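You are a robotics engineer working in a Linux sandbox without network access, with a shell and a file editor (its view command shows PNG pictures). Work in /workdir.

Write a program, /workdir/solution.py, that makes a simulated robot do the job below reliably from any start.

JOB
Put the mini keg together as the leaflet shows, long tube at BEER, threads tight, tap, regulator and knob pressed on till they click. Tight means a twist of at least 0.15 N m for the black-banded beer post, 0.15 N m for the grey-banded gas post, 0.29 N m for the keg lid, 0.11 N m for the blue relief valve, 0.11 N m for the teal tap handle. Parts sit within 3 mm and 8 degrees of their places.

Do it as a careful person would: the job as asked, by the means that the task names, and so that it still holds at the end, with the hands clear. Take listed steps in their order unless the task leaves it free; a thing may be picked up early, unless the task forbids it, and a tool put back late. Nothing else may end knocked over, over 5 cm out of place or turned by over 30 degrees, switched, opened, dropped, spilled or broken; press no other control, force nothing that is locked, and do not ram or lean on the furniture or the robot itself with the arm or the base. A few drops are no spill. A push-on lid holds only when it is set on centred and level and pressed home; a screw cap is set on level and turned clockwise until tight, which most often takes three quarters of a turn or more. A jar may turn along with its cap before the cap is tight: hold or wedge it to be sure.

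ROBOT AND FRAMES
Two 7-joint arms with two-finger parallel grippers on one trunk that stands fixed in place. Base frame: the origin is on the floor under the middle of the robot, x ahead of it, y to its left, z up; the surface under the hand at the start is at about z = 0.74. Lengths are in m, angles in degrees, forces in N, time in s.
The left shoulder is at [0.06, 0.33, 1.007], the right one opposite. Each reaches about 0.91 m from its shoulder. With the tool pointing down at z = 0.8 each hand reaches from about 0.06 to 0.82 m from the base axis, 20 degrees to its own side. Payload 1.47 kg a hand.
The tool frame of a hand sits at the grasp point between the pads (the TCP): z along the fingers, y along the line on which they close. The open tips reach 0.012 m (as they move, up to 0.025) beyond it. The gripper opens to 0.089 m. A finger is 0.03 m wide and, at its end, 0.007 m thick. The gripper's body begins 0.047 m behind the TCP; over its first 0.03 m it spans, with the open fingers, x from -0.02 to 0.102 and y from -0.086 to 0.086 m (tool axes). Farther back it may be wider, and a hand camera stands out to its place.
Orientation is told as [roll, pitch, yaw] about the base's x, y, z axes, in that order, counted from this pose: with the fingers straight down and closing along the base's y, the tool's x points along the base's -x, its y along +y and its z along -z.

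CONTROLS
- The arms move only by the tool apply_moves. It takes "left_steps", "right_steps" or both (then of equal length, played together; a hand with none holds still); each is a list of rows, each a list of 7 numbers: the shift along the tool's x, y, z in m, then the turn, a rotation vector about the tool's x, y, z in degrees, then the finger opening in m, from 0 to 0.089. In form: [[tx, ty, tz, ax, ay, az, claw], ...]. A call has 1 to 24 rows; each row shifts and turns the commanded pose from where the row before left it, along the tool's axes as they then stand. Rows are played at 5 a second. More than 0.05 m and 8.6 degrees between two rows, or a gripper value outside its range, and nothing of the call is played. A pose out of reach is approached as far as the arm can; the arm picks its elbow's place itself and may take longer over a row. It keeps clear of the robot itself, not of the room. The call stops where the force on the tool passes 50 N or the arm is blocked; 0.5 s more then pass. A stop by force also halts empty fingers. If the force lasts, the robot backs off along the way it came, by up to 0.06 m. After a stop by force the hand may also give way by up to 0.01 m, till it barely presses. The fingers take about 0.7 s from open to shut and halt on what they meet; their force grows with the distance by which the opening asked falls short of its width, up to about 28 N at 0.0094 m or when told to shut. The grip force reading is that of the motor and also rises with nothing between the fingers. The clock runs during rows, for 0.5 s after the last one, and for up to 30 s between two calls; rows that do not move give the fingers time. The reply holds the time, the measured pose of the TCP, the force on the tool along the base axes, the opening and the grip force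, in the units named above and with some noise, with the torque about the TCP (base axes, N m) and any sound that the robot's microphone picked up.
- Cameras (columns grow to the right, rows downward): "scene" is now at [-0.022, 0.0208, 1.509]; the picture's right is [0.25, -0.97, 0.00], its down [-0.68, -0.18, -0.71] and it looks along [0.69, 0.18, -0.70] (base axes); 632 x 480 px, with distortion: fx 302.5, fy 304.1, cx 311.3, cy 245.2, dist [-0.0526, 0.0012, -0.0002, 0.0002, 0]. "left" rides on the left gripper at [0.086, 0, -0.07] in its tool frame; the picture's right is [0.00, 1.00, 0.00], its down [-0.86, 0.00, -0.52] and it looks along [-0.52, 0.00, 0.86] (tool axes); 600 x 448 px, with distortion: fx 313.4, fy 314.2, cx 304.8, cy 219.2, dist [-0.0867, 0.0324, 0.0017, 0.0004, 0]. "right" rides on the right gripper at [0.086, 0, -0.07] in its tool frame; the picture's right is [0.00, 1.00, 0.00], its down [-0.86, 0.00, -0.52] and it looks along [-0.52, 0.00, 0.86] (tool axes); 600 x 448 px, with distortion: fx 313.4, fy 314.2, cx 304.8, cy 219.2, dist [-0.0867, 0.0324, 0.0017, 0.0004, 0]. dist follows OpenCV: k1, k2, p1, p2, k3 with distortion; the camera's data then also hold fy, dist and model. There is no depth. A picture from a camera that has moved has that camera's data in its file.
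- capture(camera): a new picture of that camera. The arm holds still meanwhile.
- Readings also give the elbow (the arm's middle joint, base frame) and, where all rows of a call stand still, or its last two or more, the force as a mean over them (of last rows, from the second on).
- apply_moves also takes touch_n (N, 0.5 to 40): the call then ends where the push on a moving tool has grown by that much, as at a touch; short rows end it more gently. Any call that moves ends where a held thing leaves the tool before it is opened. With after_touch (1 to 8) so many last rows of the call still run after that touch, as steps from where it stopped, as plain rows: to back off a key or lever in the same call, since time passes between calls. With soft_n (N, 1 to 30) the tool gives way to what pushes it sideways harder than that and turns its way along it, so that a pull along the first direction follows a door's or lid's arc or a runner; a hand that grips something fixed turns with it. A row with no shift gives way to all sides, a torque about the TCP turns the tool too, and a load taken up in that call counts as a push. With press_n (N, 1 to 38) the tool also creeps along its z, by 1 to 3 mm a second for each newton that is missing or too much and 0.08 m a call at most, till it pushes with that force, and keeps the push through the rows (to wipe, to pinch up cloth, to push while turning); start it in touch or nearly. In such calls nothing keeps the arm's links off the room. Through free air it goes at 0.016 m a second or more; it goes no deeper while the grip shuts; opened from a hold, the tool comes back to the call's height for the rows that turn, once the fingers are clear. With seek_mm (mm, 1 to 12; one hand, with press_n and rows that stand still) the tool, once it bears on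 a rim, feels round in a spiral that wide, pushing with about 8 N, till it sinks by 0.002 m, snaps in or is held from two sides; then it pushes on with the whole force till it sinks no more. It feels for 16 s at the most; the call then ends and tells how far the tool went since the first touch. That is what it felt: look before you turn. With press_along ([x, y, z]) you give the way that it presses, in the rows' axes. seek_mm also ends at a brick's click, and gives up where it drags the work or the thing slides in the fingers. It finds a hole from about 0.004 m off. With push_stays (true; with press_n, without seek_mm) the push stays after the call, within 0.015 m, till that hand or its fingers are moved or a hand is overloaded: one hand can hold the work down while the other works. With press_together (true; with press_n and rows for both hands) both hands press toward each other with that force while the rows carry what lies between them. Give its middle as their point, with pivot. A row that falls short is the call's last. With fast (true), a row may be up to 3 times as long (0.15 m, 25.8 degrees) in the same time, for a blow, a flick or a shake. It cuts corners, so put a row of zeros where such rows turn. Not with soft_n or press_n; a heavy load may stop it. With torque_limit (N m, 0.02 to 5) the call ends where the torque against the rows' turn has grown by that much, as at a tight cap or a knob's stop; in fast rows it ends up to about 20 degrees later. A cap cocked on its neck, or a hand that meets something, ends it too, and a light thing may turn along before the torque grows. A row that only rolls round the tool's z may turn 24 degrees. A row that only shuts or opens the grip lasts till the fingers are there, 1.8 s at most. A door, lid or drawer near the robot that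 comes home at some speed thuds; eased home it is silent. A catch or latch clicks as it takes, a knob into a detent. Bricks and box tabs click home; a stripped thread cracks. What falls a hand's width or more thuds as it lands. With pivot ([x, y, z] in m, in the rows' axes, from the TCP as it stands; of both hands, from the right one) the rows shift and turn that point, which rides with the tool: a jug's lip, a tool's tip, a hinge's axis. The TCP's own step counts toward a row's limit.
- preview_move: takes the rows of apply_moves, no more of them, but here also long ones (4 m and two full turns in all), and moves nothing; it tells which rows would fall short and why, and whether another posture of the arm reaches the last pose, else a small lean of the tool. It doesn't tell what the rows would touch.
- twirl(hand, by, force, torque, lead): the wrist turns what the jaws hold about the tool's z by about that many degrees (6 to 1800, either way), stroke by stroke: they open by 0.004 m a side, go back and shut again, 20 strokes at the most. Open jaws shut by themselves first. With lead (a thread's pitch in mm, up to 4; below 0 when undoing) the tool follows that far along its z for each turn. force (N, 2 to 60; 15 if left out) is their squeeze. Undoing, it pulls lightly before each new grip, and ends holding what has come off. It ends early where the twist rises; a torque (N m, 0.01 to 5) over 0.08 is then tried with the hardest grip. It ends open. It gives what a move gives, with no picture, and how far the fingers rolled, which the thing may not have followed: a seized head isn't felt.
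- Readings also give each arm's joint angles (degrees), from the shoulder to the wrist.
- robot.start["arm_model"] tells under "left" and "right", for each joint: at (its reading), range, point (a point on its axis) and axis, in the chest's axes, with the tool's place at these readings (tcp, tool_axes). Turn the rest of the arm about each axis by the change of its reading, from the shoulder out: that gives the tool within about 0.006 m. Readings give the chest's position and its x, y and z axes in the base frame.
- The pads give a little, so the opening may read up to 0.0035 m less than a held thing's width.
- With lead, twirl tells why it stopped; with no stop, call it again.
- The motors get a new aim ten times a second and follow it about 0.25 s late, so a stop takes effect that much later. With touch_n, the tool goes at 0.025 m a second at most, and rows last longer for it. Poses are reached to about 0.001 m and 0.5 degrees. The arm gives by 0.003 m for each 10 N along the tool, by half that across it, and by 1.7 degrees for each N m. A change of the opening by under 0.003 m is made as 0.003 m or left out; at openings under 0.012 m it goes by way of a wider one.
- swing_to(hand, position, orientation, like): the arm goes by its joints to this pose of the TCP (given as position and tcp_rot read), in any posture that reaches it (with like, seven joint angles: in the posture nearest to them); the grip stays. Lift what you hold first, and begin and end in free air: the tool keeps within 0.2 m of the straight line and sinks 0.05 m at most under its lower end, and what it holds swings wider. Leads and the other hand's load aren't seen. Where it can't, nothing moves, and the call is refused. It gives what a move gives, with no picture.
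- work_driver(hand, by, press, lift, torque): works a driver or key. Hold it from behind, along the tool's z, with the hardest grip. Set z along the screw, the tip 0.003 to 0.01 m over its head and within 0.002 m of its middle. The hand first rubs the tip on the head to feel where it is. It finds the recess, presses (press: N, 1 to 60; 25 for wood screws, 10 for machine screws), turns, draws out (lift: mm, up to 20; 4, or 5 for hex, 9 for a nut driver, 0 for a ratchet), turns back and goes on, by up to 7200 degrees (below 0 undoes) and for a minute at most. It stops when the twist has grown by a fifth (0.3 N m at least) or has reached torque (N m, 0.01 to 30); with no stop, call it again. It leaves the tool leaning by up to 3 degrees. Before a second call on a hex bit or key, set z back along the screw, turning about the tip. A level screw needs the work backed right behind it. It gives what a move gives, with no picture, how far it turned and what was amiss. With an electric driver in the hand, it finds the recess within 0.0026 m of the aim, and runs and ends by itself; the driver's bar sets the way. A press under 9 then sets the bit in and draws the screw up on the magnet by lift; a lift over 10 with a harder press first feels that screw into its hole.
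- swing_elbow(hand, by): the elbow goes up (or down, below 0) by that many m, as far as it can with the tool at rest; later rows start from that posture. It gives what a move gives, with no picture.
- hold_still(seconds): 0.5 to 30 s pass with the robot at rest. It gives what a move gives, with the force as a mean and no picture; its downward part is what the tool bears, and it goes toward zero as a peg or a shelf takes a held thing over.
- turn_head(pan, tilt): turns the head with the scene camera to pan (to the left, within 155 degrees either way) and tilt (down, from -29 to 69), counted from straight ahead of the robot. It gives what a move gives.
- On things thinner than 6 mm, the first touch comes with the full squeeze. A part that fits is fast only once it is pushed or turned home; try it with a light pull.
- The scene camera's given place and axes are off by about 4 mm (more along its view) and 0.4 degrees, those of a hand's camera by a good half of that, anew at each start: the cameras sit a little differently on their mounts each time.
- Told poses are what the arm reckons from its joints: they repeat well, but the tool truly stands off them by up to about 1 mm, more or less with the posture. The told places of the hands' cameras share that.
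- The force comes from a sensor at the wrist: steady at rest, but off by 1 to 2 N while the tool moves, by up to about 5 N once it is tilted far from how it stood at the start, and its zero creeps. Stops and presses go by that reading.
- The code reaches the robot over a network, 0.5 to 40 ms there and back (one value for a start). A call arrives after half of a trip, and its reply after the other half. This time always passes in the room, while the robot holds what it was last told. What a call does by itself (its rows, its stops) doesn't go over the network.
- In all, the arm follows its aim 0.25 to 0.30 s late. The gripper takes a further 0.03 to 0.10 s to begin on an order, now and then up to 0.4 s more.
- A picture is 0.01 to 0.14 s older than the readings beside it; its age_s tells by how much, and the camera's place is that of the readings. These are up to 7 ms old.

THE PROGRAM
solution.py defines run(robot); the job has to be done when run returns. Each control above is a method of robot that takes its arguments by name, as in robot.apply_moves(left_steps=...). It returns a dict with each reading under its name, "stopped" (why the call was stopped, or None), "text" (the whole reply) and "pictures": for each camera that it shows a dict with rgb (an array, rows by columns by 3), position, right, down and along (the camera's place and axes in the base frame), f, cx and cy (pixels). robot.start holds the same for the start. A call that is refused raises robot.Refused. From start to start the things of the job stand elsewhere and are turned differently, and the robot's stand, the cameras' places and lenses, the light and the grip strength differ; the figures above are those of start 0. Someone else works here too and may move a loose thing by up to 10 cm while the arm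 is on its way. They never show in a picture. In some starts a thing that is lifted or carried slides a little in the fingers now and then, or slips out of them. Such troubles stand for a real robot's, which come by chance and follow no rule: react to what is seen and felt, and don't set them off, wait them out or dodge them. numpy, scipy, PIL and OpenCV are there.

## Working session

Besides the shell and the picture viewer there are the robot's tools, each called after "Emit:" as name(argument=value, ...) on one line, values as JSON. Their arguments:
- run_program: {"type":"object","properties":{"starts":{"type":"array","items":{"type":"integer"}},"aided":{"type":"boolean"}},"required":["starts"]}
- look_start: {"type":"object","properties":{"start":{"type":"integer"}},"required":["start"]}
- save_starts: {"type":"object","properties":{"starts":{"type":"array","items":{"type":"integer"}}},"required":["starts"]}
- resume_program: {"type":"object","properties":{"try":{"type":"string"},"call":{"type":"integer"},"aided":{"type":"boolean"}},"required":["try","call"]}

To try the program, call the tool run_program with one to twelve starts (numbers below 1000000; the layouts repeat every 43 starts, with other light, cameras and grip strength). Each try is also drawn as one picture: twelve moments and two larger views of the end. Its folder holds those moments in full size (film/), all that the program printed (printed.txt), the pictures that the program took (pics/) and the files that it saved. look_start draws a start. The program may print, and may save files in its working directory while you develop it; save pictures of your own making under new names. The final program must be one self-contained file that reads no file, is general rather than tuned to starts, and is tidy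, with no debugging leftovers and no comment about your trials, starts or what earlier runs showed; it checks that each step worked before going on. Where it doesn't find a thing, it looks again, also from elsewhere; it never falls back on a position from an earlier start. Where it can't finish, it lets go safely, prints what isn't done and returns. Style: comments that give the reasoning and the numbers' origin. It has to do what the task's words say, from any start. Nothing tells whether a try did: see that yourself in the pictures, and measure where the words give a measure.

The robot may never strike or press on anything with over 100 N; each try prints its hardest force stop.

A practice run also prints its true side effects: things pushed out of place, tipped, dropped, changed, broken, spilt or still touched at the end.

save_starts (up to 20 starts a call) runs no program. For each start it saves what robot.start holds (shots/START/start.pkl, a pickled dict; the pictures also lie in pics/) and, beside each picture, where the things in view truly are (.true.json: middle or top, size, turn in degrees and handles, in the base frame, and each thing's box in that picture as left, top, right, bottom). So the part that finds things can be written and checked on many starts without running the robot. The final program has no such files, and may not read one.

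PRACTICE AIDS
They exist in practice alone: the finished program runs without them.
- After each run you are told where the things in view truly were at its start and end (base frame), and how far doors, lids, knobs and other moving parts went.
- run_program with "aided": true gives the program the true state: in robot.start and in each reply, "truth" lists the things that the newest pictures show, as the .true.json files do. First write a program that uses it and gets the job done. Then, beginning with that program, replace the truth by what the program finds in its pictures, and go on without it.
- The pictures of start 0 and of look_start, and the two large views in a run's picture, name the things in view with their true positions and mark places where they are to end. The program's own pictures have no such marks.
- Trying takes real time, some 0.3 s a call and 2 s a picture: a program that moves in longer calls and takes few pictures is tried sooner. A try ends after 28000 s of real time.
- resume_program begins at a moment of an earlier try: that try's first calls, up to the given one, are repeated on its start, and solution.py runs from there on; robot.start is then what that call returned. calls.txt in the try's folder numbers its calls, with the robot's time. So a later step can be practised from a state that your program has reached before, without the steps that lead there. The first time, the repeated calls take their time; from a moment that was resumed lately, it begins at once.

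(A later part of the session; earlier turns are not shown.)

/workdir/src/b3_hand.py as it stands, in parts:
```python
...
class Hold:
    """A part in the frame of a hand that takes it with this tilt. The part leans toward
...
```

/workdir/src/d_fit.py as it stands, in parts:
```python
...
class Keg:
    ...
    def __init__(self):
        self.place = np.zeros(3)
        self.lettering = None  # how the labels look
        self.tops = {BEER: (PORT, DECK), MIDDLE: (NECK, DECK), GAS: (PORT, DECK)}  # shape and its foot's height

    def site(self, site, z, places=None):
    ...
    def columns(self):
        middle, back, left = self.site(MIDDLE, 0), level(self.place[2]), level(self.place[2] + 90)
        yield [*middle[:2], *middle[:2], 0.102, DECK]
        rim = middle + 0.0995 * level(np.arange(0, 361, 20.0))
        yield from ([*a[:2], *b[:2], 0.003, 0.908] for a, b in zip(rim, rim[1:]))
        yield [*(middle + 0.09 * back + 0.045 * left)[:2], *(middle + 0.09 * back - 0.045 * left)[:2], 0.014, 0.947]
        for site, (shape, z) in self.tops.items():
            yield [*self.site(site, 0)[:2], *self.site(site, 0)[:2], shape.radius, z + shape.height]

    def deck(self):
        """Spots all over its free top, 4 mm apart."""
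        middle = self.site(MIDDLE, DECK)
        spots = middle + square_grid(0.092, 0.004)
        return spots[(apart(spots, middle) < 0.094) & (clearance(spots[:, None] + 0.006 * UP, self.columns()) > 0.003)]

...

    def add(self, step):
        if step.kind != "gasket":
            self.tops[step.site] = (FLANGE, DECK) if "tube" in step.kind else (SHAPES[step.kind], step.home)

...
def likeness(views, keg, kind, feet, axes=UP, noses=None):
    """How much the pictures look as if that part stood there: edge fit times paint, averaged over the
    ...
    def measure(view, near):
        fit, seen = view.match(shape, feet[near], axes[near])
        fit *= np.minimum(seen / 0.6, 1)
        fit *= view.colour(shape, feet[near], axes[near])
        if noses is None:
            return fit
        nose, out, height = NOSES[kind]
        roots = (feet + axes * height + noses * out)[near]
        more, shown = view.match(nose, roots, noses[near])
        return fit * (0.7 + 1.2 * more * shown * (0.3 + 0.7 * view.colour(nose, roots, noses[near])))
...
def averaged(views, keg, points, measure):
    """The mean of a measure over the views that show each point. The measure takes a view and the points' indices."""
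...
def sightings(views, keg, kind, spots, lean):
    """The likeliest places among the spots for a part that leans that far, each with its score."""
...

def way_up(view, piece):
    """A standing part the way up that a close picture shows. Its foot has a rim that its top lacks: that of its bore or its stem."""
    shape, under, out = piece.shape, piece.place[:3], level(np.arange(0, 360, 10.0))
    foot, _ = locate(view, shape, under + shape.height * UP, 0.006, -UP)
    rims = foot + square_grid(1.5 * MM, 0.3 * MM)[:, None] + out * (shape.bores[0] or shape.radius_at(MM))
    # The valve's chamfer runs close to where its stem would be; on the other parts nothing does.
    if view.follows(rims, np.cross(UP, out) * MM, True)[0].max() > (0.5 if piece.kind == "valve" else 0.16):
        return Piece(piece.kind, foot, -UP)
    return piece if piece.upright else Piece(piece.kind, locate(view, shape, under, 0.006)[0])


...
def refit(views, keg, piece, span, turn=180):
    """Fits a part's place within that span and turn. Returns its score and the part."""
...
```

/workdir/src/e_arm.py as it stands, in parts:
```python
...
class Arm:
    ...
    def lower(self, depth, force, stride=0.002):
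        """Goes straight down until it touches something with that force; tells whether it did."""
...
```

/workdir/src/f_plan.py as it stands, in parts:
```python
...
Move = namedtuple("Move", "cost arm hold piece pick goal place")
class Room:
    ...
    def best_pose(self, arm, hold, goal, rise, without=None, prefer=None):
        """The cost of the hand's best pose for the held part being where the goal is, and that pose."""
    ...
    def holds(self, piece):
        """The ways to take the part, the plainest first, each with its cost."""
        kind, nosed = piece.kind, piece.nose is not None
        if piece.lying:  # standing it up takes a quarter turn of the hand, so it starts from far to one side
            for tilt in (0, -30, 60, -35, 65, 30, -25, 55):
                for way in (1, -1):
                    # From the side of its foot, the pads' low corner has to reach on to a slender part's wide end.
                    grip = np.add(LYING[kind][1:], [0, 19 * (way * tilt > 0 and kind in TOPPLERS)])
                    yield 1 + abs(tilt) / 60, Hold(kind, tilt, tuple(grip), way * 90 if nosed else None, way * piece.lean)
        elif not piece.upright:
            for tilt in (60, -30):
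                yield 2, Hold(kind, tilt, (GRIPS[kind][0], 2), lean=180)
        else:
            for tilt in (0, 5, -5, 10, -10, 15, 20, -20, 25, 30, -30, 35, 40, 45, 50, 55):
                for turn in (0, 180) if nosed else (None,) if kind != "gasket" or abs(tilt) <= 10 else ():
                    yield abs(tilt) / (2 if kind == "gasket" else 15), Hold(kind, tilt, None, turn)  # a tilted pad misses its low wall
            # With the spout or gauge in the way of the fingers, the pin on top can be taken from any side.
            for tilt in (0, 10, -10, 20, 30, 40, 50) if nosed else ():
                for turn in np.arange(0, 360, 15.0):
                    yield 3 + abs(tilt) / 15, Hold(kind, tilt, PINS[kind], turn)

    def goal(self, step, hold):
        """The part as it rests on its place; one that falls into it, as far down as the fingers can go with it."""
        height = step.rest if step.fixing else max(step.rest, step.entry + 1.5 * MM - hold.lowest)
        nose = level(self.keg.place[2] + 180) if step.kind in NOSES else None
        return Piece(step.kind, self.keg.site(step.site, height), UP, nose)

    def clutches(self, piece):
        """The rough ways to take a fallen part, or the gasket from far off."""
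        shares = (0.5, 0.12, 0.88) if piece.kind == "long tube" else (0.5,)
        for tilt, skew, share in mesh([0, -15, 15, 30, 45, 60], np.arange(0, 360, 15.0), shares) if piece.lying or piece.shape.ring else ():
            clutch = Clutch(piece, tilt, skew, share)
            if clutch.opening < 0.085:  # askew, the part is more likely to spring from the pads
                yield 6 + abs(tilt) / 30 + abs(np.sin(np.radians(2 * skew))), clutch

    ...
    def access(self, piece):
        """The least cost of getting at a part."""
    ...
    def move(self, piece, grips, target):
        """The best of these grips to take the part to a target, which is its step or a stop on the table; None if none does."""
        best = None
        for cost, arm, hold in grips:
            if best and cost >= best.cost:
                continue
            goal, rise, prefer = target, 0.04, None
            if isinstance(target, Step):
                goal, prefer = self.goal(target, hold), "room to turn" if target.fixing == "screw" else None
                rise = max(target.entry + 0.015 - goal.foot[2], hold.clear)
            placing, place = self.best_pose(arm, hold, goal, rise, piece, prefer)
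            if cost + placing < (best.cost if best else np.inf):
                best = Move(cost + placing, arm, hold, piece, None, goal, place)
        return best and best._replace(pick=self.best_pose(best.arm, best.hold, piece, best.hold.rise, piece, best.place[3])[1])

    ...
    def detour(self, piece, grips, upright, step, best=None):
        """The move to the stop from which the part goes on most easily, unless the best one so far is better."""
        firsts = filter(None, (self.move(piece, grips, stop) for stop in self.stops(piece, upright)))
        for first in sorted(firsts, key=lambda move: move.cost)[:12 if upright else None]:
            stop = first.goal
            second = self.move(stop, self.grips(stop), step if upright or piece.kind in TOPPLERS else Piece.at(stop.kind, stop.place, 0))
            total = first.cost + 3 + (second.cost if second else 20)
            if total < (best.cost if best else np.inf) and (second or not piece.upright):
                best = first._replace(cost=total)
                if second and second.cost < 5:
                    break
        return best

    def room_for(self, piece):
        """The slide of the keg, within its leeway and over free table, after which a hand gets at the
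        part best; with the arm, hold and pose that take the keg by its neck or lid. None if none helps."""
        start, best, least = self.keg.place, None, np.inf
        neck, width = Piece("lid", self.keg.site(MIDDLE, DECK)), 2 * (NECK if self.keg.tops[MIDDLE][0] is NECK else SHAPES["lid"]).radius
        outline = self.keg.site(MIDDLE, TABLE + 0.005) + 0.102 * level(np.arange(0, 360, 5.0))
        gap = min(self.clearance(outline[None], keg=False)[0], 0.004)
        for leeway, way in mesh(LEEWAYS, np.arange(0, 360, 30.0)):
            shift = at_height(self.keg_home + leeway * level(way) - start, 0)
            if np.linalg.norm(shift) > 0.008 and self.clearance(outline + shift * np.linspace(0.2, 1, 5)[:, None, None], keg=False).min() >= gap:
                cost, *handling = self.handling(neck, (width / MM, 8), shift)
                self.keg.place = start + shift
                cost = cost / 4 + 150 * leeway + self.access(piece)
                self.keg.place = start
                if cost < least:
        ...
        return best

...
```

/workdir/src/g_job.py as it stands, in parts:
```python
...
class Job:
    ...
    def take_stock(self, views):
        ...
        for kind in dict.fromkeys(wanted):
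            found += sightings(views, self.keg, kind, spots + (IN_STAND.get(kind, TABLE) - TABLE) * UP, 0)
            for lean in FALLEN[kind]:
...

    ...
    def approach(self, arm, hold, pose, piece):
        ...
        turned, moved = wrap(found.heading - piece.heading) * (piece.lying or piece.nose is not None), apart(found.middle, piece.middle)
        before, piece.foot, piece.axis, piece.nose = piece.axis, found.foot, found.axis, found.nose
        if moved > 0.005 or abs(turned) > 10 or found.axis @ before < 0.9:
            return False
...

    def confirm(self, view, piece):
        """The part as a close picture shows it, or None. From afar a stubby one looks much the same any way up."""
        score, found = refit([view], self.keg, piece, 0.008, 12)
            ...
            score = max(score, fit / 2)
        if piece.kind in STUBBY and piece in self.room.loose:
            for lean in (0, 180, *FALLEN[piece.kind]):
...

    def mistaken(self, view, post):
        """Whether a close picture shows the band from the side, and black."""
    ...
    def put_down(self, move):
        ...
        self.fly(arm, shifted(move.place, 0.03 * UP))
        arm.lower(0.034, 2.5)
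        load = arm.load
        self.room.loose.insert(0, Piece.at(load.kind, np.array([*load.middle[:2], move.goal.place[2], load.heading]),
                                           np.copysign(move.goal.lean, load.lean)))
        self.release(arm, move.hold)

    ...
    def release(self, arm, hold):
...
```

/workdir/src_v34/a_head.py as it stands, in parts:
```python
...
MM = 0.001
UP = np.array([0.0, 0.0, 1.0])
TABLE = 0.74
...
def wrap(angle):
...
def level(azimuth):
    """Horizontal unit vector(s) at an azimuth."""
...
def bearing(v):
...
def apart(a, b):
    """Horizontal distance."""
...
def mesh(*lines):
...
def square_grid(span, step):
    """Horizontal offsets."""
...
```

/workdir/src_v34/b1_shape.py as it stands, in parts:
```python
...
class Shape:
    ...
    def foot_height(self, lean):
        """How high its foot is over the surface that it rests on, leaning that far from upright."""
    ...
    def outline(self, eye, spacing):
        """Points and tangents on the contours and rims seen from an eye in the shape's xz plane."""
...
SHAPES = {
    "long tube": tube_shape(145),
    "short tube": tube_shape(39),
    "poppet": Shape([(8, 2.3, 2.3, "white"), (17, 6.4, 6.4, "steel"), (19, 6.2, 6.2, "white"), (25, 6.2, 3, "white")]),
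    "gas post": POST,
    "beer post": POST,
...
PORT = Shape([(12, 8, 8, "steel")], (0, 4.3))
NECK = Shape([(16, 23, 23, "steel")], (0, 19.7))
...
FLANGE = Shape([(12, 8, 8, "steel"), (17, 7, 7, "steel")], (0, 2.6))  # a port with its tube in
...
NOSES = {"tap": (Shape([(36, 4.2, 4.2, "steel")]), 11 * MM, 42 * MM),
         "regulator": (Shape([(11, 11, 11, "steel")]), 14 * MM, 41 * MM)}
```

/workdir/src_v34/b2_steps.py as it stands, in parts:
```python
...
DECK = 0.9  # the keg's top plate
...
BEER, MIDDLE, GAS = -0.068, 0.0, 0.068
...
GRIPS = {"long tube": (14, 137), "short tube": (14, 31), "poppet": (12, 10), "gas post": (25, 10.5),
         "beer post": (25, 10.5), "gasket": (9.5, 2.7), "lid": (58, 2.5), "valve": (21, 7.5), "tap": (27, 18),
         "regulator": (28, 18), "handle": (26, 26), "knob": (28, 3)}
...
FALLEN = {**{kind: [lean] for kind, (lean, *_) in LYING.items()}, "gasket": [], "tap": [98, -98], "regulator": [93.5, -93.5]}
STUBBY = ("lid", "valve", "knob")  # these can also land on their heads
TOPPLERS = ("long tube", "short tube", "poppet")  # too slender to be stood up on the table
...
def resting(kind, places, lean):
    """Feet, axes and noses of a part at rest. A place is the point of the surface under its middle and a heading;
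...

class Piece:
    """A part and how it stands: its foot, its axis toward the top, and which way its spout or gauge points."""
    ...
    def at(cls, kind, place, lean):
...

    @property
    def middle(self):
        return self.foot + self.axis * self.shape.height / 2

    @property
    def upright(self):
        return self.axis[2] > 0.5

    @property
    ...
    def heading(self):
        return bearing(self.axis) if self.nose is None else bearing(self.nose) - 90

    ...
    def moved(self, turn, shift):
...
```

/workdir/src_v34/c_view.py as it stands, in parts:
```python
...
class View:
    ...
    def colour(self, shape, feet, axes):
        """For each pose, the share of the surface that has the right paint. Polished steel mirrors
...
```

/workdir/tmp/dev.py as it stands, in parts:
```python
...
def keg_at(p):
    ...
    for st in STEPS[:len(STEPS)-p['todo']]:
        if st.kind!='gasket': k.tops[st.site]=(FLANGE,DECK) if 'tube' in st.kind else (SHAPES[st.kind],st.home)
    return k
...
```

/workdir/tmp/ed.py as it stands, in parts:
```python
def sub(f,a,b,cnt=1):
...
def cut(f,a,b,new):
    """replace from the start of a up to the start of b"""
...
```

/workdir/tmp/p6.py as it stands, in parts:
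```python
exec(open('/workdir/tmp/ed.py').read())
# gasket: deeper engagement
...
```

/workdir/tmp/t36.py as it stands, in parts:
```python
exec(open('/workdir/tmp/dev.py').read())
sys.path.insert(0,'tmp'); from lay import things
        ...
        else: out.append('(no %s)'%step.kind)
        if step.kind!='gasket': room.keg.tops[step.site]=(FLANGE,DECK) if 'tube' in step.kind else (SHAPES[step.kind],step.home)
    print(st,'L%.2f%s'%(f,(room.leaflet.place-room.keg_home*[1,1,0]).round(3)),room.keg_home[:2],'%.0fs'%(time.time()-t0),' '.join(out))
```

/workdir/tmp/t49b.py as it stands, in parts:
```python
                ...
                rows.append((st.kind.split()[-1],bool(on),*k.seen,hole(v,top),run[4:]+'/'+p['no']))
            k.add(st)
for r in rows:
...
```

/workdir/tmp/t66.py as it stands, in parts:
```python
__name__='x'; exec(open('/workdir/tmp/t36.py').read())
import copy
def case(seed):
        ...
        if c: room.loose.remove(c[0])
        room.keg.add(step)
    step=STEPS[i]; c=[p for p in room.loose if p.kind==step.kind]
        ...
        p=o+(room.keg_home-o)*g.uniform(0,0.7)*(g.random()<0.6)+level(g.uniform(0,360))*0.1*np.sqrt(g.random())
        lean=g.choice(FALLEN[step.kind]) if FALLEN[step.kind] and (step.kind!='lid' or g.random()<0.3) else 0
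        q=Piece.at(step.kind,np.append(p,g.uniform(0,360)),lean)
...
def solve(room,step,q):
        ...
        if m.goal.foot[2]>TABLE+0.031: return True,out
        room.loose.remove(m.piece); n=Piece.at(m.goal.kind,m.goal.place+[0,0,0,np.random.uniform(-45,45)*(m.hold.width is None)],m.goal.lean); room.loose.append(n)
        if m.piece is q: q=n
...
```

```bash
cd /workdir && awk '/DROP tap/,/FAILED regul|OK regul/' runs/034_start24/log.txt | grep -E "== plan|confirm|descend|!!|stock|grasp|rise" | cut -c1-300 | head -40
```

```text
!! DROP tap [ 0.62 -0.12  1.01]
!! tap: dropped
#786 t1434.5 r rise n3  0.6225 -0.1219 1.0526 h142.7 t0.0 F1.2,-0.4,-0.9  g43.9/0 q3=-21 q7=-128 
!! LYING tap [0.691, -0.247, 0.769] 98 MISSED
!! MISSED regulator [ 0.136 -0.318  0.74 ]
stock [('tap', [0.661, -0.264, 0.758], 98), ('handle', [0.624, -0.317, 0.74], 0), ('knob', [0.343, -0.211, 0.74], 0)] keg [ 0.5479  0.0295 -5.7903] leaflet [ 0.7438  0.0278 -7.25  ]
== plan tap right cost 8.6 tilt -98 width 32 pick [  0.6723  -0.2553   0.7672 217.8099   0.    ] place [  0.4729  -0.1715   0.7672 -45.       0.    ]
      confirm lying [-11.4  14.4 -18. ] heading 36 lean 98 -54.0 98
#810 t1473.4 r descend n18 touch_=5.0 0.6746 -0.2563 0.8268 h-144.3 t-0.1 F1.0,-0.5,0.4  g45.6/0 q3=-3 q7=150 row 7: 
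!! tap: the fingers met something on the way down
#812 t1475.4 r rise n3  0.6739 -0.2567 0.8661 h-144.3 t-0.3 F1.3,-0.4,-0.8  g57.6/0 q3=-3 q7=150 
!! LYING tap [0.691, -0.247, 0.768] 98 MISSED
stock [('tap', [0.662, -0.264, 0.758], 98), ('regulator', [0.682, -0.288, 0.74], 0), ('handle', [0.624, -0.317, 0.74], 0), ('knob', [0.343, -0.211, 0.74], 0)] keg [ 0.5479  0.0296 -5.6703] leaflet [ 0.7438  0.0278 -7.25  ]
== plan tap right cost 14.9 tilt 0 width 0 pick [ 0.6826 -0.2435  0.766  83.8099  0.    ] place [ 0.4603 -0.1546  0.766  -0.      0.    ]
      confirm lying [-13.5  14.1 -17. ] heading 41 lean 98 -55.0 98
#835 t1515.2 r descend n13 touch_=5.0 0.6844 -0.2449 0.7657 h85.8 t0.0 F1.5,-0.1,-0.5  g67.9/0 q3=1 q7=-78 
#836 t1516.7 r grasp n1  0.6843 -0.2448 0.7659 h85.7 t-0.0 F1.4,-0.1,-0.3  g53.6/28 q3=1 q7=-78 
#837 t1517.5 r rise n2  0.6848 -0.2446 0.8016 h85.7 t0.1 F1.3,-0.1,-0.6  g10.3/21 q3=1 q7=-78 row 2: the held thing left the tool
!! tap: the tap slipped out
#839 t1519.6 r rise n3  0.6849 -0.2452 0.8410 h85.7 t0.1 F1.5,-0.2,-0.6  g22.3/0 q3=1 q7=-78 
!! LYING tap [0.687, -0.242, 0.768] 98 MISSED
stock [('regulator', [0.688, -0.293, 0.74], 0), ('handle', [0.624, -0.317, 0.74], 0), ('knob', [0.343, -0.211, 0.74], 0)] keg [ 0.5483  0.0297 -5.6703] leaflet [ 0.7438  0.0278 -7.25  ]
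!! LYING tap [0.687, -0.242, 0.768] 98 MISSED
stock [('regulator', [0.687, -0.294, 0.74], 0), ('handle', [0.624, -0.317, 0.74], 0), ('knob', [0.343, -0.21, 0.74], 0)] keg [ 0.5483  0.0297 -5.6703] leaflet [ 0.7438  0.0278 -7.25  ]
!! tap: it was not found
#880 t1592.0 r rise n3  0.4877 0.0300 1.0750 h-0.1 t20.1 F1.8,-0.4,-0.2  g12.0/0 q3=49 q7=54 
!! FAILED tap dev stop
#885 t1598.5 r rise n3  0.4876 0.0290 1.0754 h-0.2 t20.1 F1.9,-0.1,0.2  g12.0/0 q3=48 q7=54 
== plan regulator right cost 1.5 tilt -5 width 28 pick [  0.6871  -0.2942   0.784  -15.      -5.    ] place [  0.5551   0.0973   0.972  174.3297  -5.    ]
      confirm err [ 0. -0.  0.] nose -2.0 moved 0.0
#889 t1606.3 r descend n14 touch_=5.0 0.6888 -0.2935 0.7952 h-14.8 t-5.0 F1.4,0.0,0.5  g42.0/0 q3=29 q7=30 row 13: 
!! regulator: the fingers met something on the way down
#891 t1608.3 r rise n3  0.6875 -0.2932 0.8344 h-14.8 t-5.0 F1.5,-0.1,-0.7  g54.0/0 q3=30 q7=29 
stock [('regulator', [0.687, -0.295, 0.74], 0), ('handle', [0.624, -0.317, 0.74], 0), ('knob', [0.343, -0.211, 0.74], 0)] keg [ 0.548   0.0296 -5.6703] leaflet [ 0.7438  0.0278 -7.25  ]
== plan regulator right cost 4.3 tilt 10 width 7 pick [   0.6873   -0.2946    0.8205 -102.       10.    ] place [ 0.5548  0.0973  1.0085 84.3297 10.    ]
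      confirm err [0.4 1.8 0. ] nose -2.0 moved 0.0
#918 t1649.8 r descend n10 touch_=5.0 0.6877 -0.2928 0.8206 h-105.0 t9.9 F1.0,0.6,0.1  g20.8/0 q3=-1 q7=116 
#919 t1651.0 r grasp n1  0.6878 -0.2928 0.8207 h-105.0 t9.9 F1.1,0.6,0.3  g7.9/28 q3=-1 q7=116 
#920 t1651.9 r rise n2  0.6869 -0.2932 0.8555 h-105.0 t9.9 F1.2,0.4,-0.8  g7.9/27 q3=-1 q7=116 
!! DROP regulator [ 0.66 -0.29  1.1 ]
```

```bash
cd /workdir && grep -n "lean" src/*.py | grep -v "^src/b1\|leans back\|gasket_on" | cut -c1-170
```

```text
src/b2_steps.py:36:# A part that has fallen over: how far it then leans from upright, which follows from its outline, and its
src/b2_steps.py:41:# The leans that a part can end up with after a fall; one with a spout or gauge can lie on either side.
src/b2_steps.py:42:FALLEN = {**{kind: [lean] for kind, (lean, *_) in LYING.items()}, "gasket": [], "tap": [98, -98], "regulator": [93.5, -93.5]}
src/b2_steps.py:49:def resting(kind, places, lean):
src/b2_steps.py:51:    the part leans toward that heading, and its spout or gauge points to the left, down to the table if it lies."""
src/b2_steps.py:52:    shape, sine, cosine = SHAPES[kind], np.sin(np.radians(lean)), np.cos(np.radians(lean))
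src/b2_steps.py:54:    feet = places[..., :3] - ahead * sine * shape.height / 2 + UP * shape.foot_height(lean)
src/b2_steps.py:67:    def at(cls, kind, place, lean):
src/b2_steps.py:68:        return cls(kind, *resting(kind, place, lean))
src/b2_steps.py:87:    def lean(self):
src/b2_steps.py:92:        return np.array([*self.middle[:2], self.foot[2] - self.shape.foot_height(self.lean), self.heading])
src/b3_hand.py:82:    """A part in the frame of a hand that takes it with this tilt. The part leans toward
src/b3_hand.py:85:    def __init__(self, kind, tilt, grip=None, turn=None, lean=0.0):
src/b3_hand.py:91:        up, back = tool_axes(0.0, tilt).T @ UP, tool_axes(0.0, tilt + lean).T
src/b3_hand.py:97:            foot = corner + ahead * 0.015 * np.tan(np.radians(45 - abs(tilt))) - up * (self.lowest - shape.foot_height(lean))
src/b3_hand.py:102:                                                           (tips @ up).min() - shape.radius / 6 + shape.foot_height(lean), offset])
src/b3_hand.py:114:    def poses(self, feet, headings, leans=0.0):
src/b3_hand.py:116:        tilts = wrap(np.full(len(headings), self.tilt) - leans)
src/b3_hand.py:122:            return self.poses(piece.foot, piece.heading + np.array([0, 180.0]), piece.lean * np.array([1, -1]))
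src/b3_hand.py:124:        return self.poses(piece.foot, headings, piece.lean)
src/d_fit.py:231:def sightings(views, keg, kind, spots, lean):
src/d_fit.py:232:    """The likeliest places among the spots for a part that leans that far, each with its score."""
src/d_fit.py:234:    headings = np.arange(0, 360, np.degrees(0.008 / shape.height)) if lean % 180 else [0]
src/d_fit.py:236:    feet, axes, _ = resting(kind, places, lean)
src/d_fit.py:241:    scores = likeness(views, keg, kind, *resting(kind, places, lean)[:2])
src/d_fit.py:243:    scores = likeness(views, keg, kind, *resting(kind, places, lean)[:2])
src/d_fit.py:247:        found.append(refit(views, keg, Piece.at(kind, place, lean), 0.002))
src/d_fit.py:318:    x, y, low, lean = mesh(around(MM, 0.5 * MM), around(MM, 0.5 * MM), np.arange(0, 360, 15.0), [0, 13, 16, 18, 20]).T
src/d_fit.py:319:    sine, off = np.sin(np.radians(lean))[:, None], (lean[:, None] - 16).clip(0) * MM
src/d_fit.py:324:    keg.seen = (fits[best], paint[best], (fits*paint)[lean == 0].max(), (fits*paint)[lean > 0].max())
src/d_fit.py:330:    between them, and a tube, which hangs by its thin flange, can lean either way. The picture tells how far the part
src/d_fit.py:346:        if hangs:  # a tube's end is little of its outline, but it alone tells the lean toward the camera
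src/d_fit.py:366:        feet, axes, noses = resting(piece.kind, places, piece.lean)
src/d_fit.py:377:    return fit, Piece.at(piece.kind, place, piece.lean)
src/f_plan.py:41:        return (1 if abs(piece.lean) < 5 else fallen) * (1 if x < 0.255 and abs(y) < 0.445 else 0.4)
src/f_plan.py:109:                    yield 1 + abs(tilt) / 60, Hold(kind, tilt, tuple(grip), way * 90 if nosed else None, way * piece.lean)
src/f_plan.py:112:                yield 2, Hold(kind, tilt, (GRIPS[kind][0], 2), lean=180)
src/f_plan.py:175:        lean = 0 if upright else piece.lean if piece.lying else LYING[piece.kind][0]
src/f_plan.py:177:            headings = np.arange(0, 360, 45.0) if piece.kind in NOSES or lean else [0]
src/f_plan.py:178:            for stop in (Piece.at(piece.kind, np.append(spot, heading), lean) for heading in headings):
src/g_job.py:189:        found = [pair for lean in (0, *FALLEN[kind]) for pair in sightings(views, self.keg, kind, self.keg.deck(), lean)]
src/g_job.py:202:            for lean in FALLEN[kind]:
src/g_job.py:203:                found += sightings(views, self.keg, kind, taken, lean)
src/g_job.py:307:            for lean in (0, 180, *FALLEN[piece.kind]):
src/g_job.py:308:                for other, otherwise in sightings([view], self.keg, piece.kind, piece.place[:3] + square_grid(0.004, 0.004), lean):
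src/g_job.py:343:                                           np.copysign(move.goal.lean, load.lean)))
src/z_dev.py:70:    note('stock',[(q.kind,q.foot.round(3).tolist(),round(q.lean)) for q in job.room.loose],'keg',job.keg.place,'leaflet',job.room.leaflet.place)
src/z_dev.py:113:        if not piece.upright: return note('      confirm lying',((boxmid(r)-t['centre'])*1000).round(1),'heading %.0f lean %.0f'%(r.heading,r.lean),t['ya
src/z_dev.py:131:    note('      sight: in hand moved',((hold.piece.foot-DEV.f0)*1000).round(1),'lean %.1f %.1f'%(hold.tilt-arm.pose[4],np.degrees(hold.piece.axis[1])),'k
```

```bash
cd /workdir && python3 - <<'EOF'
exec(open('tmp/ed.py').read())
cut('b2_steps.py','# A part that has fallen over: how far','STUBBY =','''# The same for a part that lies. The fingers have to clear the table as it lies and as it stands; the regulator
# is taken across its gauge.
LYING = {"long tube": (14, 121), "short tube": (14, 15), "poppet": (12.5, -2), "gas post": (25, 1.5), "beer post": (25, 1.5),
         "lid": (58, 1.5), "valve": (21, 1.5), "tap": (31.6, 1), "regulator": (38.7, 15), "handle": (25, 12), "knob": (28, 1.5)}
# An attitude is how far a part leans from upright, and how far its spout or gauge is then rolled up from its left.
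# Those in which a fallen part comes to rest follow from its outline.
STANDING, HEADLONG = (0, 0), (180, 0)
FALLEN = {"long tube": [(89, 0)], "short tube": [(85, 0)], "poppet": [(90, 0)], "gas post": [(93, 0)], "beer post": [(93, 0)],
          "gasket": [], "lid": [(90, 0)], "valve": [(92, 0)], "tap": [(98, -8), (98, -172), (98, 90)],
          "regulator": [(93.5, -8), (93.5, -172), (73.5, -90)], "handle": [(87, 0)], "knob": [(90, 0)]}
''')
cut('b2_steps.py','def resting(','class Piece','''def resting(kind, places, attitude):
    """Feet, axes and noses of a part at rest. A place is the point of the surface under its middle, and the heading it leans toward."""
    shape, (lean, roll) = SHAPES[kind], np.radians(attitude)
    ahead, left = level(places[..., 3]), level(places[..., 3] + 90)
    feet = places[..., :3] - ahead * np.sin(lean) * shape.height / 2 + UP * shape.foot_height(attitude[0])
    axes = ahead * np.sin(lean) + UP * np.cos(lean)
    return feet, axes, left * np.cos(roll) + np.cross(axes, left) * np.sin(roll) if kind in NOSES else None


''')
sub('b2_steps.py','''place, lean):
        return cls(kind, *resting(kind, place, lean))''','''place, attitude):
        return cls(kind, *resting(kind, place, attitude))''')
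sub('b2_steps.py','return bearing(self.axis) if self.nose is None else','return bearing(self.axis) if self.nose is None or self.lying else')
sub('b2_steps.py','''    @property
    def place(self):''','''    @property
    def attitude(self):
        left = level(self.heading + 90)
        nose = left if self.nose is None else self.nose
        return self.lean, np.degrees(np.arctan2(nose @ np.cross(self.axis, left), nose @ left))

    @property
    def place(self):''')
cut('d_fit.py','def sightings(','def way_up','''def sightings(views, keg, kind, spots, attitude):
    """The likeliest places among the spots for a part in that attitude, each with its score."""
    shape = SHAPES[kind]
    headings = np.arange(0, 360, np.degrees(0.008 / shape.height)) if attitude[0] % 180 else [0]
    places = np.column_stack([np.repeat(spots, len(headings), 0), np.tile(headings, len(spots))])
    feet, axes, _ = resting(kind, places, attitude)
    paint = averaged(views, keg, feet + 0.8 * shape.height * axes, lambda view, near: view.colour(shape, feet[near], axes[near]))
    places, found = places[paint > 0.25], []
    if not len(places):
        return found
    scores = likeness(views, keg, kind, *resting(kind, places, attitude)[:2])
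    places = (places[np.argsort(-scores)[:400], None] + mesh([-MM, MM], [-MM, MM], [0], [0])).reshape(-1, 4)
    scores = likeness(views, keg, kind, *resting(kind, places, attitude)[:2])
    while len(found) < 4 and scores.max() > 0.05:
        place = places[scores.argmax()]
        scores[(apart(places, place) < 0.015) & (abs(wrap(places[:, 3] - place[3])) < 90)] = 0
        found.append(refit(views, keg, Piece.at(kind, place, attitude), 0.002))
    return found


''')
sub('d_fit.py','resting(piece.kind, places, piece.lean)','resting(piece.kind, places, piece.attitude)')
sub('d_fit.py','Piece.at(piece.kind, place, piece.lean)','Piece.at(piece.kind, place, piece.attitude)')
sub('d_fit.py','''        if noses is None:
            return fit
''','''        if noses is None or noses[0, 2] < -0.7:  # a gauge that it rests on is mostly hidden
            return fit * (1 if noses is None else 0.9)
''')
cut('d_fit.py','''        for site, (shape, z) in self.tops.items():
            yield [*self.site(site, 0)''','    def deck(','''        for site, radius, top in ((BEER, PORT.radius, DECK + FLANGE.height), (MIDDLE, NECK.radius, DECK + NECK.height), (GAS, PORT.radius, DECK + FLANGE.height)):
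            yield [*self.site(site, 0)[:2], *self.site(site, 0)[:2], radius, top]
        for step in self.done:
            yield from self.part(step, step.home).columns() if "tube" not in step.kind else ()

    def part(self, step, height):
        """A step's part over its place, with its foot at that height and its spout or gauge to the front."""
        return Piece(step.kind, self.site(step.site, height), UP, level(self.place[2] + 180) if step.kind in NOSES else None)

''')
sub('d_fit.py','''        self.tops = {BEER''','''        self.done = []  # the steps whose parts are on it
        self.tops = {BEER''')
sub('d_fit.py','''    def add(self, step):
''','''    def add(self, step):
        self.done.append(step)
''')
cut('f_plan.py','        height = step.rest if step.fixing else','    def clutches','''        return self.keg.part(step, step.rest if step.fixing else max(step.rest, step.entry + 1.5 * MM - hold.lowest))

''')
cut('f_plan.py','            for tilt in (0, -30, 60, -35','        elif not piece.upright','''            lean, roll = piece.attitude
            for tilt, way in mesh([0, -30, 60, -35, 65, 30, -25, 55], [1, -1]):
                width, lowest = GRIPS[kind] if abs(np.sin(np.radians(roll))) > 0.7 else LYING[kind]
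                # From the side of its foot, the pads' low corner has to reach on to a slender part's wide end.
                lowest += 19 * (way * tilt > 0 and kind in TOPPLERS)
                yield 1 + abs(tilt) / 60, Hold(kind, tilt, (width, lowest), way * 90 + roll if nosed else None, way * lean)
''')
sub('f_plan.py','''        lean = 0 if upright else piece.lean if piece.lying else LYING[piece.kind][0]
''','''        attitude = STANDING if upright else piece.attitude if piece.lying else FALLEN[piece.kind][0]
''')
sub('f_plan.py','in NOSES or lean else [0]','in NOSES or not upright else [0]')
sub('f_plan.py','np.append(spot, heading), lean)','np.append(spot, heading), attitude)')
sub('f_plan.py','Piece.at(stop.kind, stop.place, 0)','Piece.at(stop.kind, stop.place, STANDING)')
sub('f_plan.py','''            placing, place = self.best_pose(arm, hold, goal, rise, piece, prefer)
''','''            elif goal.lying and not piece.lying:  # the fingers reach lower than it does; it falls the last few millimetres
                goal = goal.moved(np.eye(3), 0.009 * UP)
            placing, place = self.best_pose(arm, hold, goal, rise, piece, prefer)
''')
sub('f_plan.py','best = Move(cost + placing, arm, hold, piece, None, goal, place)','best = Move(cost + placing, arm, hold, piece, None, goal if isinstance(target, Step) else target, place)')
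sub('f_plan.py','''        start, best, least = self.keg.place, None, np.inf
''','''        start, best, least = self.keg.place, None, self.access(piece) + 3
''')
sub('g_job.py','for lean in (0, *FALLEN[kind]) for pair in sightings(views, self.keg, kind, self.keg.deck(), lean)','for attitude in (STANDING, *FALLEN[kind]) for pair in sightings(views, self.keg, kind, self.keg.deck(), attitude)')
sub('g_job.py','- TABLE) * UP, 0)','- TABLE) * UP, STANDING)')
sub('g_job.py','''            for lean in FALLEN[kind]:
                found += sightings(views, self.keg, kind, taken, lean)''','''            for attitude in FALLEN[kind]:
                found += sightings(views, self.keg, kind, taken, attitude)''')
cut('g_job.py','        if piece.kind in STUBBY and piece in','    def mistaken','''        if piece in self.room.loose and (piece.kind in STUBBY or not piece.upright or score < 0.12):
            least, spots = max(1.15 * score, 0.2), piece.place[:3] + square_grid(0.004, 0.004)
            for attitude in (STANDING, *FALLEN[piece.kind], *[HEADLONG] * (piece.kind in STUBBY)):
                for other, otherwise in sightings([view], self.keg, piece.kind, spots, attitude):
                    if other > least:
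                        least, score, found = other, other, otherwise
            found = way_up(view, found) if piece.kind in STUBBY and not found.lying else found
        return found if score > 0.12 else None

''')
sub('g_job.py','From afar a stubby one looks much the same any way up."""','From afar a stubby or a fallen one looks much the same any way round."""')
sub('g_job.py','''        before, piece.foot, piece.axis, piece.nose = piece.axis, found.foot, found.axis, found.nose
        if moved > 0.005 or abs(turned) > 10 or found.axis @ before < 0.9:''','''        before, piece.foot, piece.axis, piece.nose = piece.attitude, found.foot, found.axis, found.nose
        if moved > 0.005 or abs(turned) > 10 or not np.allclose(found.attitude, before, atol=10):''')
cut('g_job.py','        arm.lower(0.034, 2.5)\n        load','        self.release(arm, move.hold)','''        # The sensor is off by up to 2 N as the arm sets out, so the light touch is kept for the last of the way.
        if not arm.lower(0.024, 6, 0.004):
            arm.lower(0.018, 2.5)
        load = arm.load
        self.room.loose.insert(0, Piece.at(load.kind, np.array([*load.middle[:2], move.goal.place[2], load.heading]), move.goal.attitude))
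''')
# dev tools
s=open('tmp/dev.py').read(); s=s.replace("        if st.kind!='gasket': k.tops[st.site]=(FLANGE,DECK) if 'tube' in st.kind else (SHAPES[st.kind],st.home)","        k.add(st)"); open('tmp/dev.py','w').write(s)
s=open('tmp/t66.py').read(); s=s.replace("lean=g.choice(FALLEN[step.kind]) if FALLEN[step.kind] and (step.kind!='lid' or g.random()<0.3) else 0","lean=FALLEN[step.kind][g.choice(len(FALLEN[step.kind]))] if FALLEN[step.kind] and (step.kind!='lid' or g.random()<0.3) else STANDING\n        if step.kind in STUBBY and g.random()<0.4: lean=HEADLONG").replace('m.goal.lean','m.goal.attitude'); open('tmp/t66.py','w').write(s)
s=open('tmp/t36.py').read(); s=s.replace("        if step.kind!='gasket': room.keg.tops[step.site]=(FLANGE,DECK) if 'tube' in step.kind else (SHAPES[step.kind],step.home)","        room.keg.add(step)"); open('tmp/t36.py','w').write(s)
EOF
(timeout 570 python3 tmp/t66.py 300 450 > tmp/mc_a.txt 2>&1 &  timeout 570 python3 tmp/t66.py 450 600 > tmp/mc_b.txt 2>&1; wait); cat tmp/mc_a.txt tmp/mc_b.txt | cut -c1-4 | sort | uniq -c; grep -h -v '^OK' tmp/mc_a.txt tmp/mc_b.txt | cut -c1-200; grep -h "lean 180\|lean 74\|lean 73" tmp/mc_a.txt tmp/mc_b.txt | cut -c1-160 | head -24
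```

```text
      5 FAIL
    264 OK  
FAIL 346 st 17 poppet keg [0.55 0.1 ] at [-0.014  0.19 ] r 0.191 h 78 lean 90  8s
FAIL 347 st 21 poppet keg [0.55 0.1 ] at [0.084 0.303] r 0.315 h -56 lean 90  16s
FAIL 365 st 3 tap keg [0.55 0.05] at [0.168 0.01 ] r 0.168 h -103 lean 98  10s
FAIL 479 st 22 poppet keg [0.55 0.05] at [0.106 0.078] r 0.132 h 178 lean 90  13s
FAIL 503 st 8 beer post keg [0.6 0. ] at [ 0.14  -0.039] r 0.145 h 133 lean 93  4s
OK   304 st 24 lid keg [0.55 0.  ] at [-0.124  0.051] r 0.134 h 168 lean 180 r150/9.3* l65/7.1* l-5/0.7 3s
OK   308 st 20 valve keg [0.55 0.  ] at [ 0.021 -0.27 ] r 0.271 h -41 lean 180 r-120/10.7* r62/7.7* l-5/1.8 2s
OK   312 st 0 lid keg [0.6 0.1] at [ 0.047 -0.13 ] r 0.138 h -141 lean 180 r150/10.2* l55/6.3* l10/1.2 2s
OK   317 st 6 knob keg [0.55 0.  ] at [-0.155 -0.271] r 0.312 h 39 lean 180 l-120/9.0* l60/9.2* r-20/2.9 2s
OK   327 st 12 valve keg [0.55 0.  ] at [ 0.089 -0.113] r 0.144 h -55 lean 180 r-120/9.5* r57/8.8* l-10/2.5 3s
OK   330 st 16 knob keg [0.55 0.05] at [-0.131 -0.151] r 0.200 h 64 lean 180 r-120/10.6* l65/9.3* r-20/3.2 2s
OK   343 st 0 regulator keg [0.6 0.1] at [ 0.087 -0.293] r 0.306 h 95 lean 74 r48/5.6* l0/0.9 2s
OK   351 st 19 valve keg [ 0.55 -0.1 ] at [-0.158 -0.086] r 0.180 h 64 lean 180 r-120/10.5* r62/8.0* r0/2.0 3s
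OK   353 st 4 regulator keg [0.55 0.  ] at [ 0.06  -0.337] r 0.343 h 4 lean 74 r48/5.8* l-5/0.9 2s
OK   358 st 23 lid keg [0.55 0.  ] at [-0.092 -0.172] r 0.196 h -157 lean 180 r150/9.0* l65/6.8* l0/0.4 2s
OK   360 st 28 knob keg [ 0.55 -0.1 ] at [-0.191 -0.363] r 0.410 h 140 lean 180 r150/9.2* l60/8.0* l0/1.7 3s
OK   379 st 22 valve keg [0.55 0.05] at [-0.094 -0.195] r 0.217 h 11 lean 180 r-120/9.7* l62/8.4* l-5/1.8 2s
OK   381 st 25 regulator keg [0.55 0.  ] at [ 0.136 -0.275] r 0.306 h 158 lean 74 r-18/7.4* r-5/1.7 2s
OK   394 st 8 regulator keg [0.6 0. ] at [ 0.136 -0.376] r 0.400 h 75 lean 74 r48/6.2* l0/0.8 2s
OK   417 st 5 knob keg [ 0.55 -0.05] at [-0.197 -0.287] r 0.348 h -6 lean 180 l-120/10.6* l55/9.8* l0/1.8 2s
OK   419 st 24 knob keg [0.55 0.  ] at [-0.07  -0.137] r 0.154 h -70 lean 180 r150/9.0* l55/8.9* r-10/2.6 3s
OK   452 st 19 knob keg [ 0.55 -0.1 ] at [-0.15  -0.113] r 0.188 h 45 lean 180 r150/9.2* l60/8.0* l0/1.7 3s
OK   468 st 2 regulator keg [ 0.65 -0.05] at [ 0.025 -0.337] r 0.337 h -175 lean 74 r44/8.3* l10/1.2 2s
OK   472 st 8 lid keg [0.6 0. ] at [-0.033 -0.168] r 0.171 h -24 lean 180 r150/8.0* l55/5.8* l0/0.4 2s
OK   477 st 19 regulator keg [ 0.55 -0.1 ] at [-0.073 -0.17 ] r 0.185 h 75 lean 74 r-74/9.2* l48/5.9* l0/0.8 4s
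OK   486 st 11 regulator keg [0.65 0.1 ] at [ 0.052 -0.167] r 0.175 h -32 lean 74 r74/8.4* r48/5.4* l0/0.7 3s
OK   495 st 0 lid keg [0.6 0.1] at [-0.094 -0.222] r 0.241 h 173 lean 180 r150/7.8* l55/6.3* l10/1.2 3s
OK   498 st 15 regulator keg [0.55 0.05] at [-0.017 -0.12 ] r 0.122 h 153 lean 74 r60/17.3C285* l48/10.9* l0/1.1 4s
OK   500 st 21 lid keg [0.55 0.1 ] at [-0.181 -0.142] r 0.230 h -77 lean 180 r150/8.3* l-35/9.9* l-10/1.5 2s
```

```bash
cd /workdir; ls; ls src; wc -l src/*; cat tmp/build.sh; ls runs | tail -20
```

```text
pics
runs
shots
solution.py
src
src_v24
src_v27
src_v28pre
src_v29
src_v31
src_v33
src_v34
start0
tmp
a_head.py
b1_shape.py
b2_steps.py
b3_hand.py
c_view.py
d_fit.py
e_arm.py
f_plan.py
g_job.py
z_dev.py
    68 src/a_head.py
   141 src/b1_shape.py
   120 src/b2_steps.py
   152 src/b3_hand.py
   142 src/c_view.py
   385 src/d_fit.py
   227 src/e_arm.py
   255 src/f_plan.py
   562 src/g_job.py
   157 src/z_dev.py
  2209 total
#!/bin/sh
# usage: build.sh final | dev [True|False]
cd /workdir
if [ "$1" = final ]; then cat src/[a-y]*.py > solution.py; else (cat src/[a-z]*.py; echo "CHEAT=${2:-False}"; [ -n "$3" ] && cat $3) > solution.py; fi
python3 -c "import ast;ast.parse(open('solution.py').read())" && wc -l solution.py
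031_start7
031_start8
032_start10
032_start11
032_start12
032_start26
032_start4
032_start7
032_start8
032_start9
033_start14
033_start15
033_start16
033_start17
033_start18
033_start4
034_start20
034_start22
034_start23
034_start24
```

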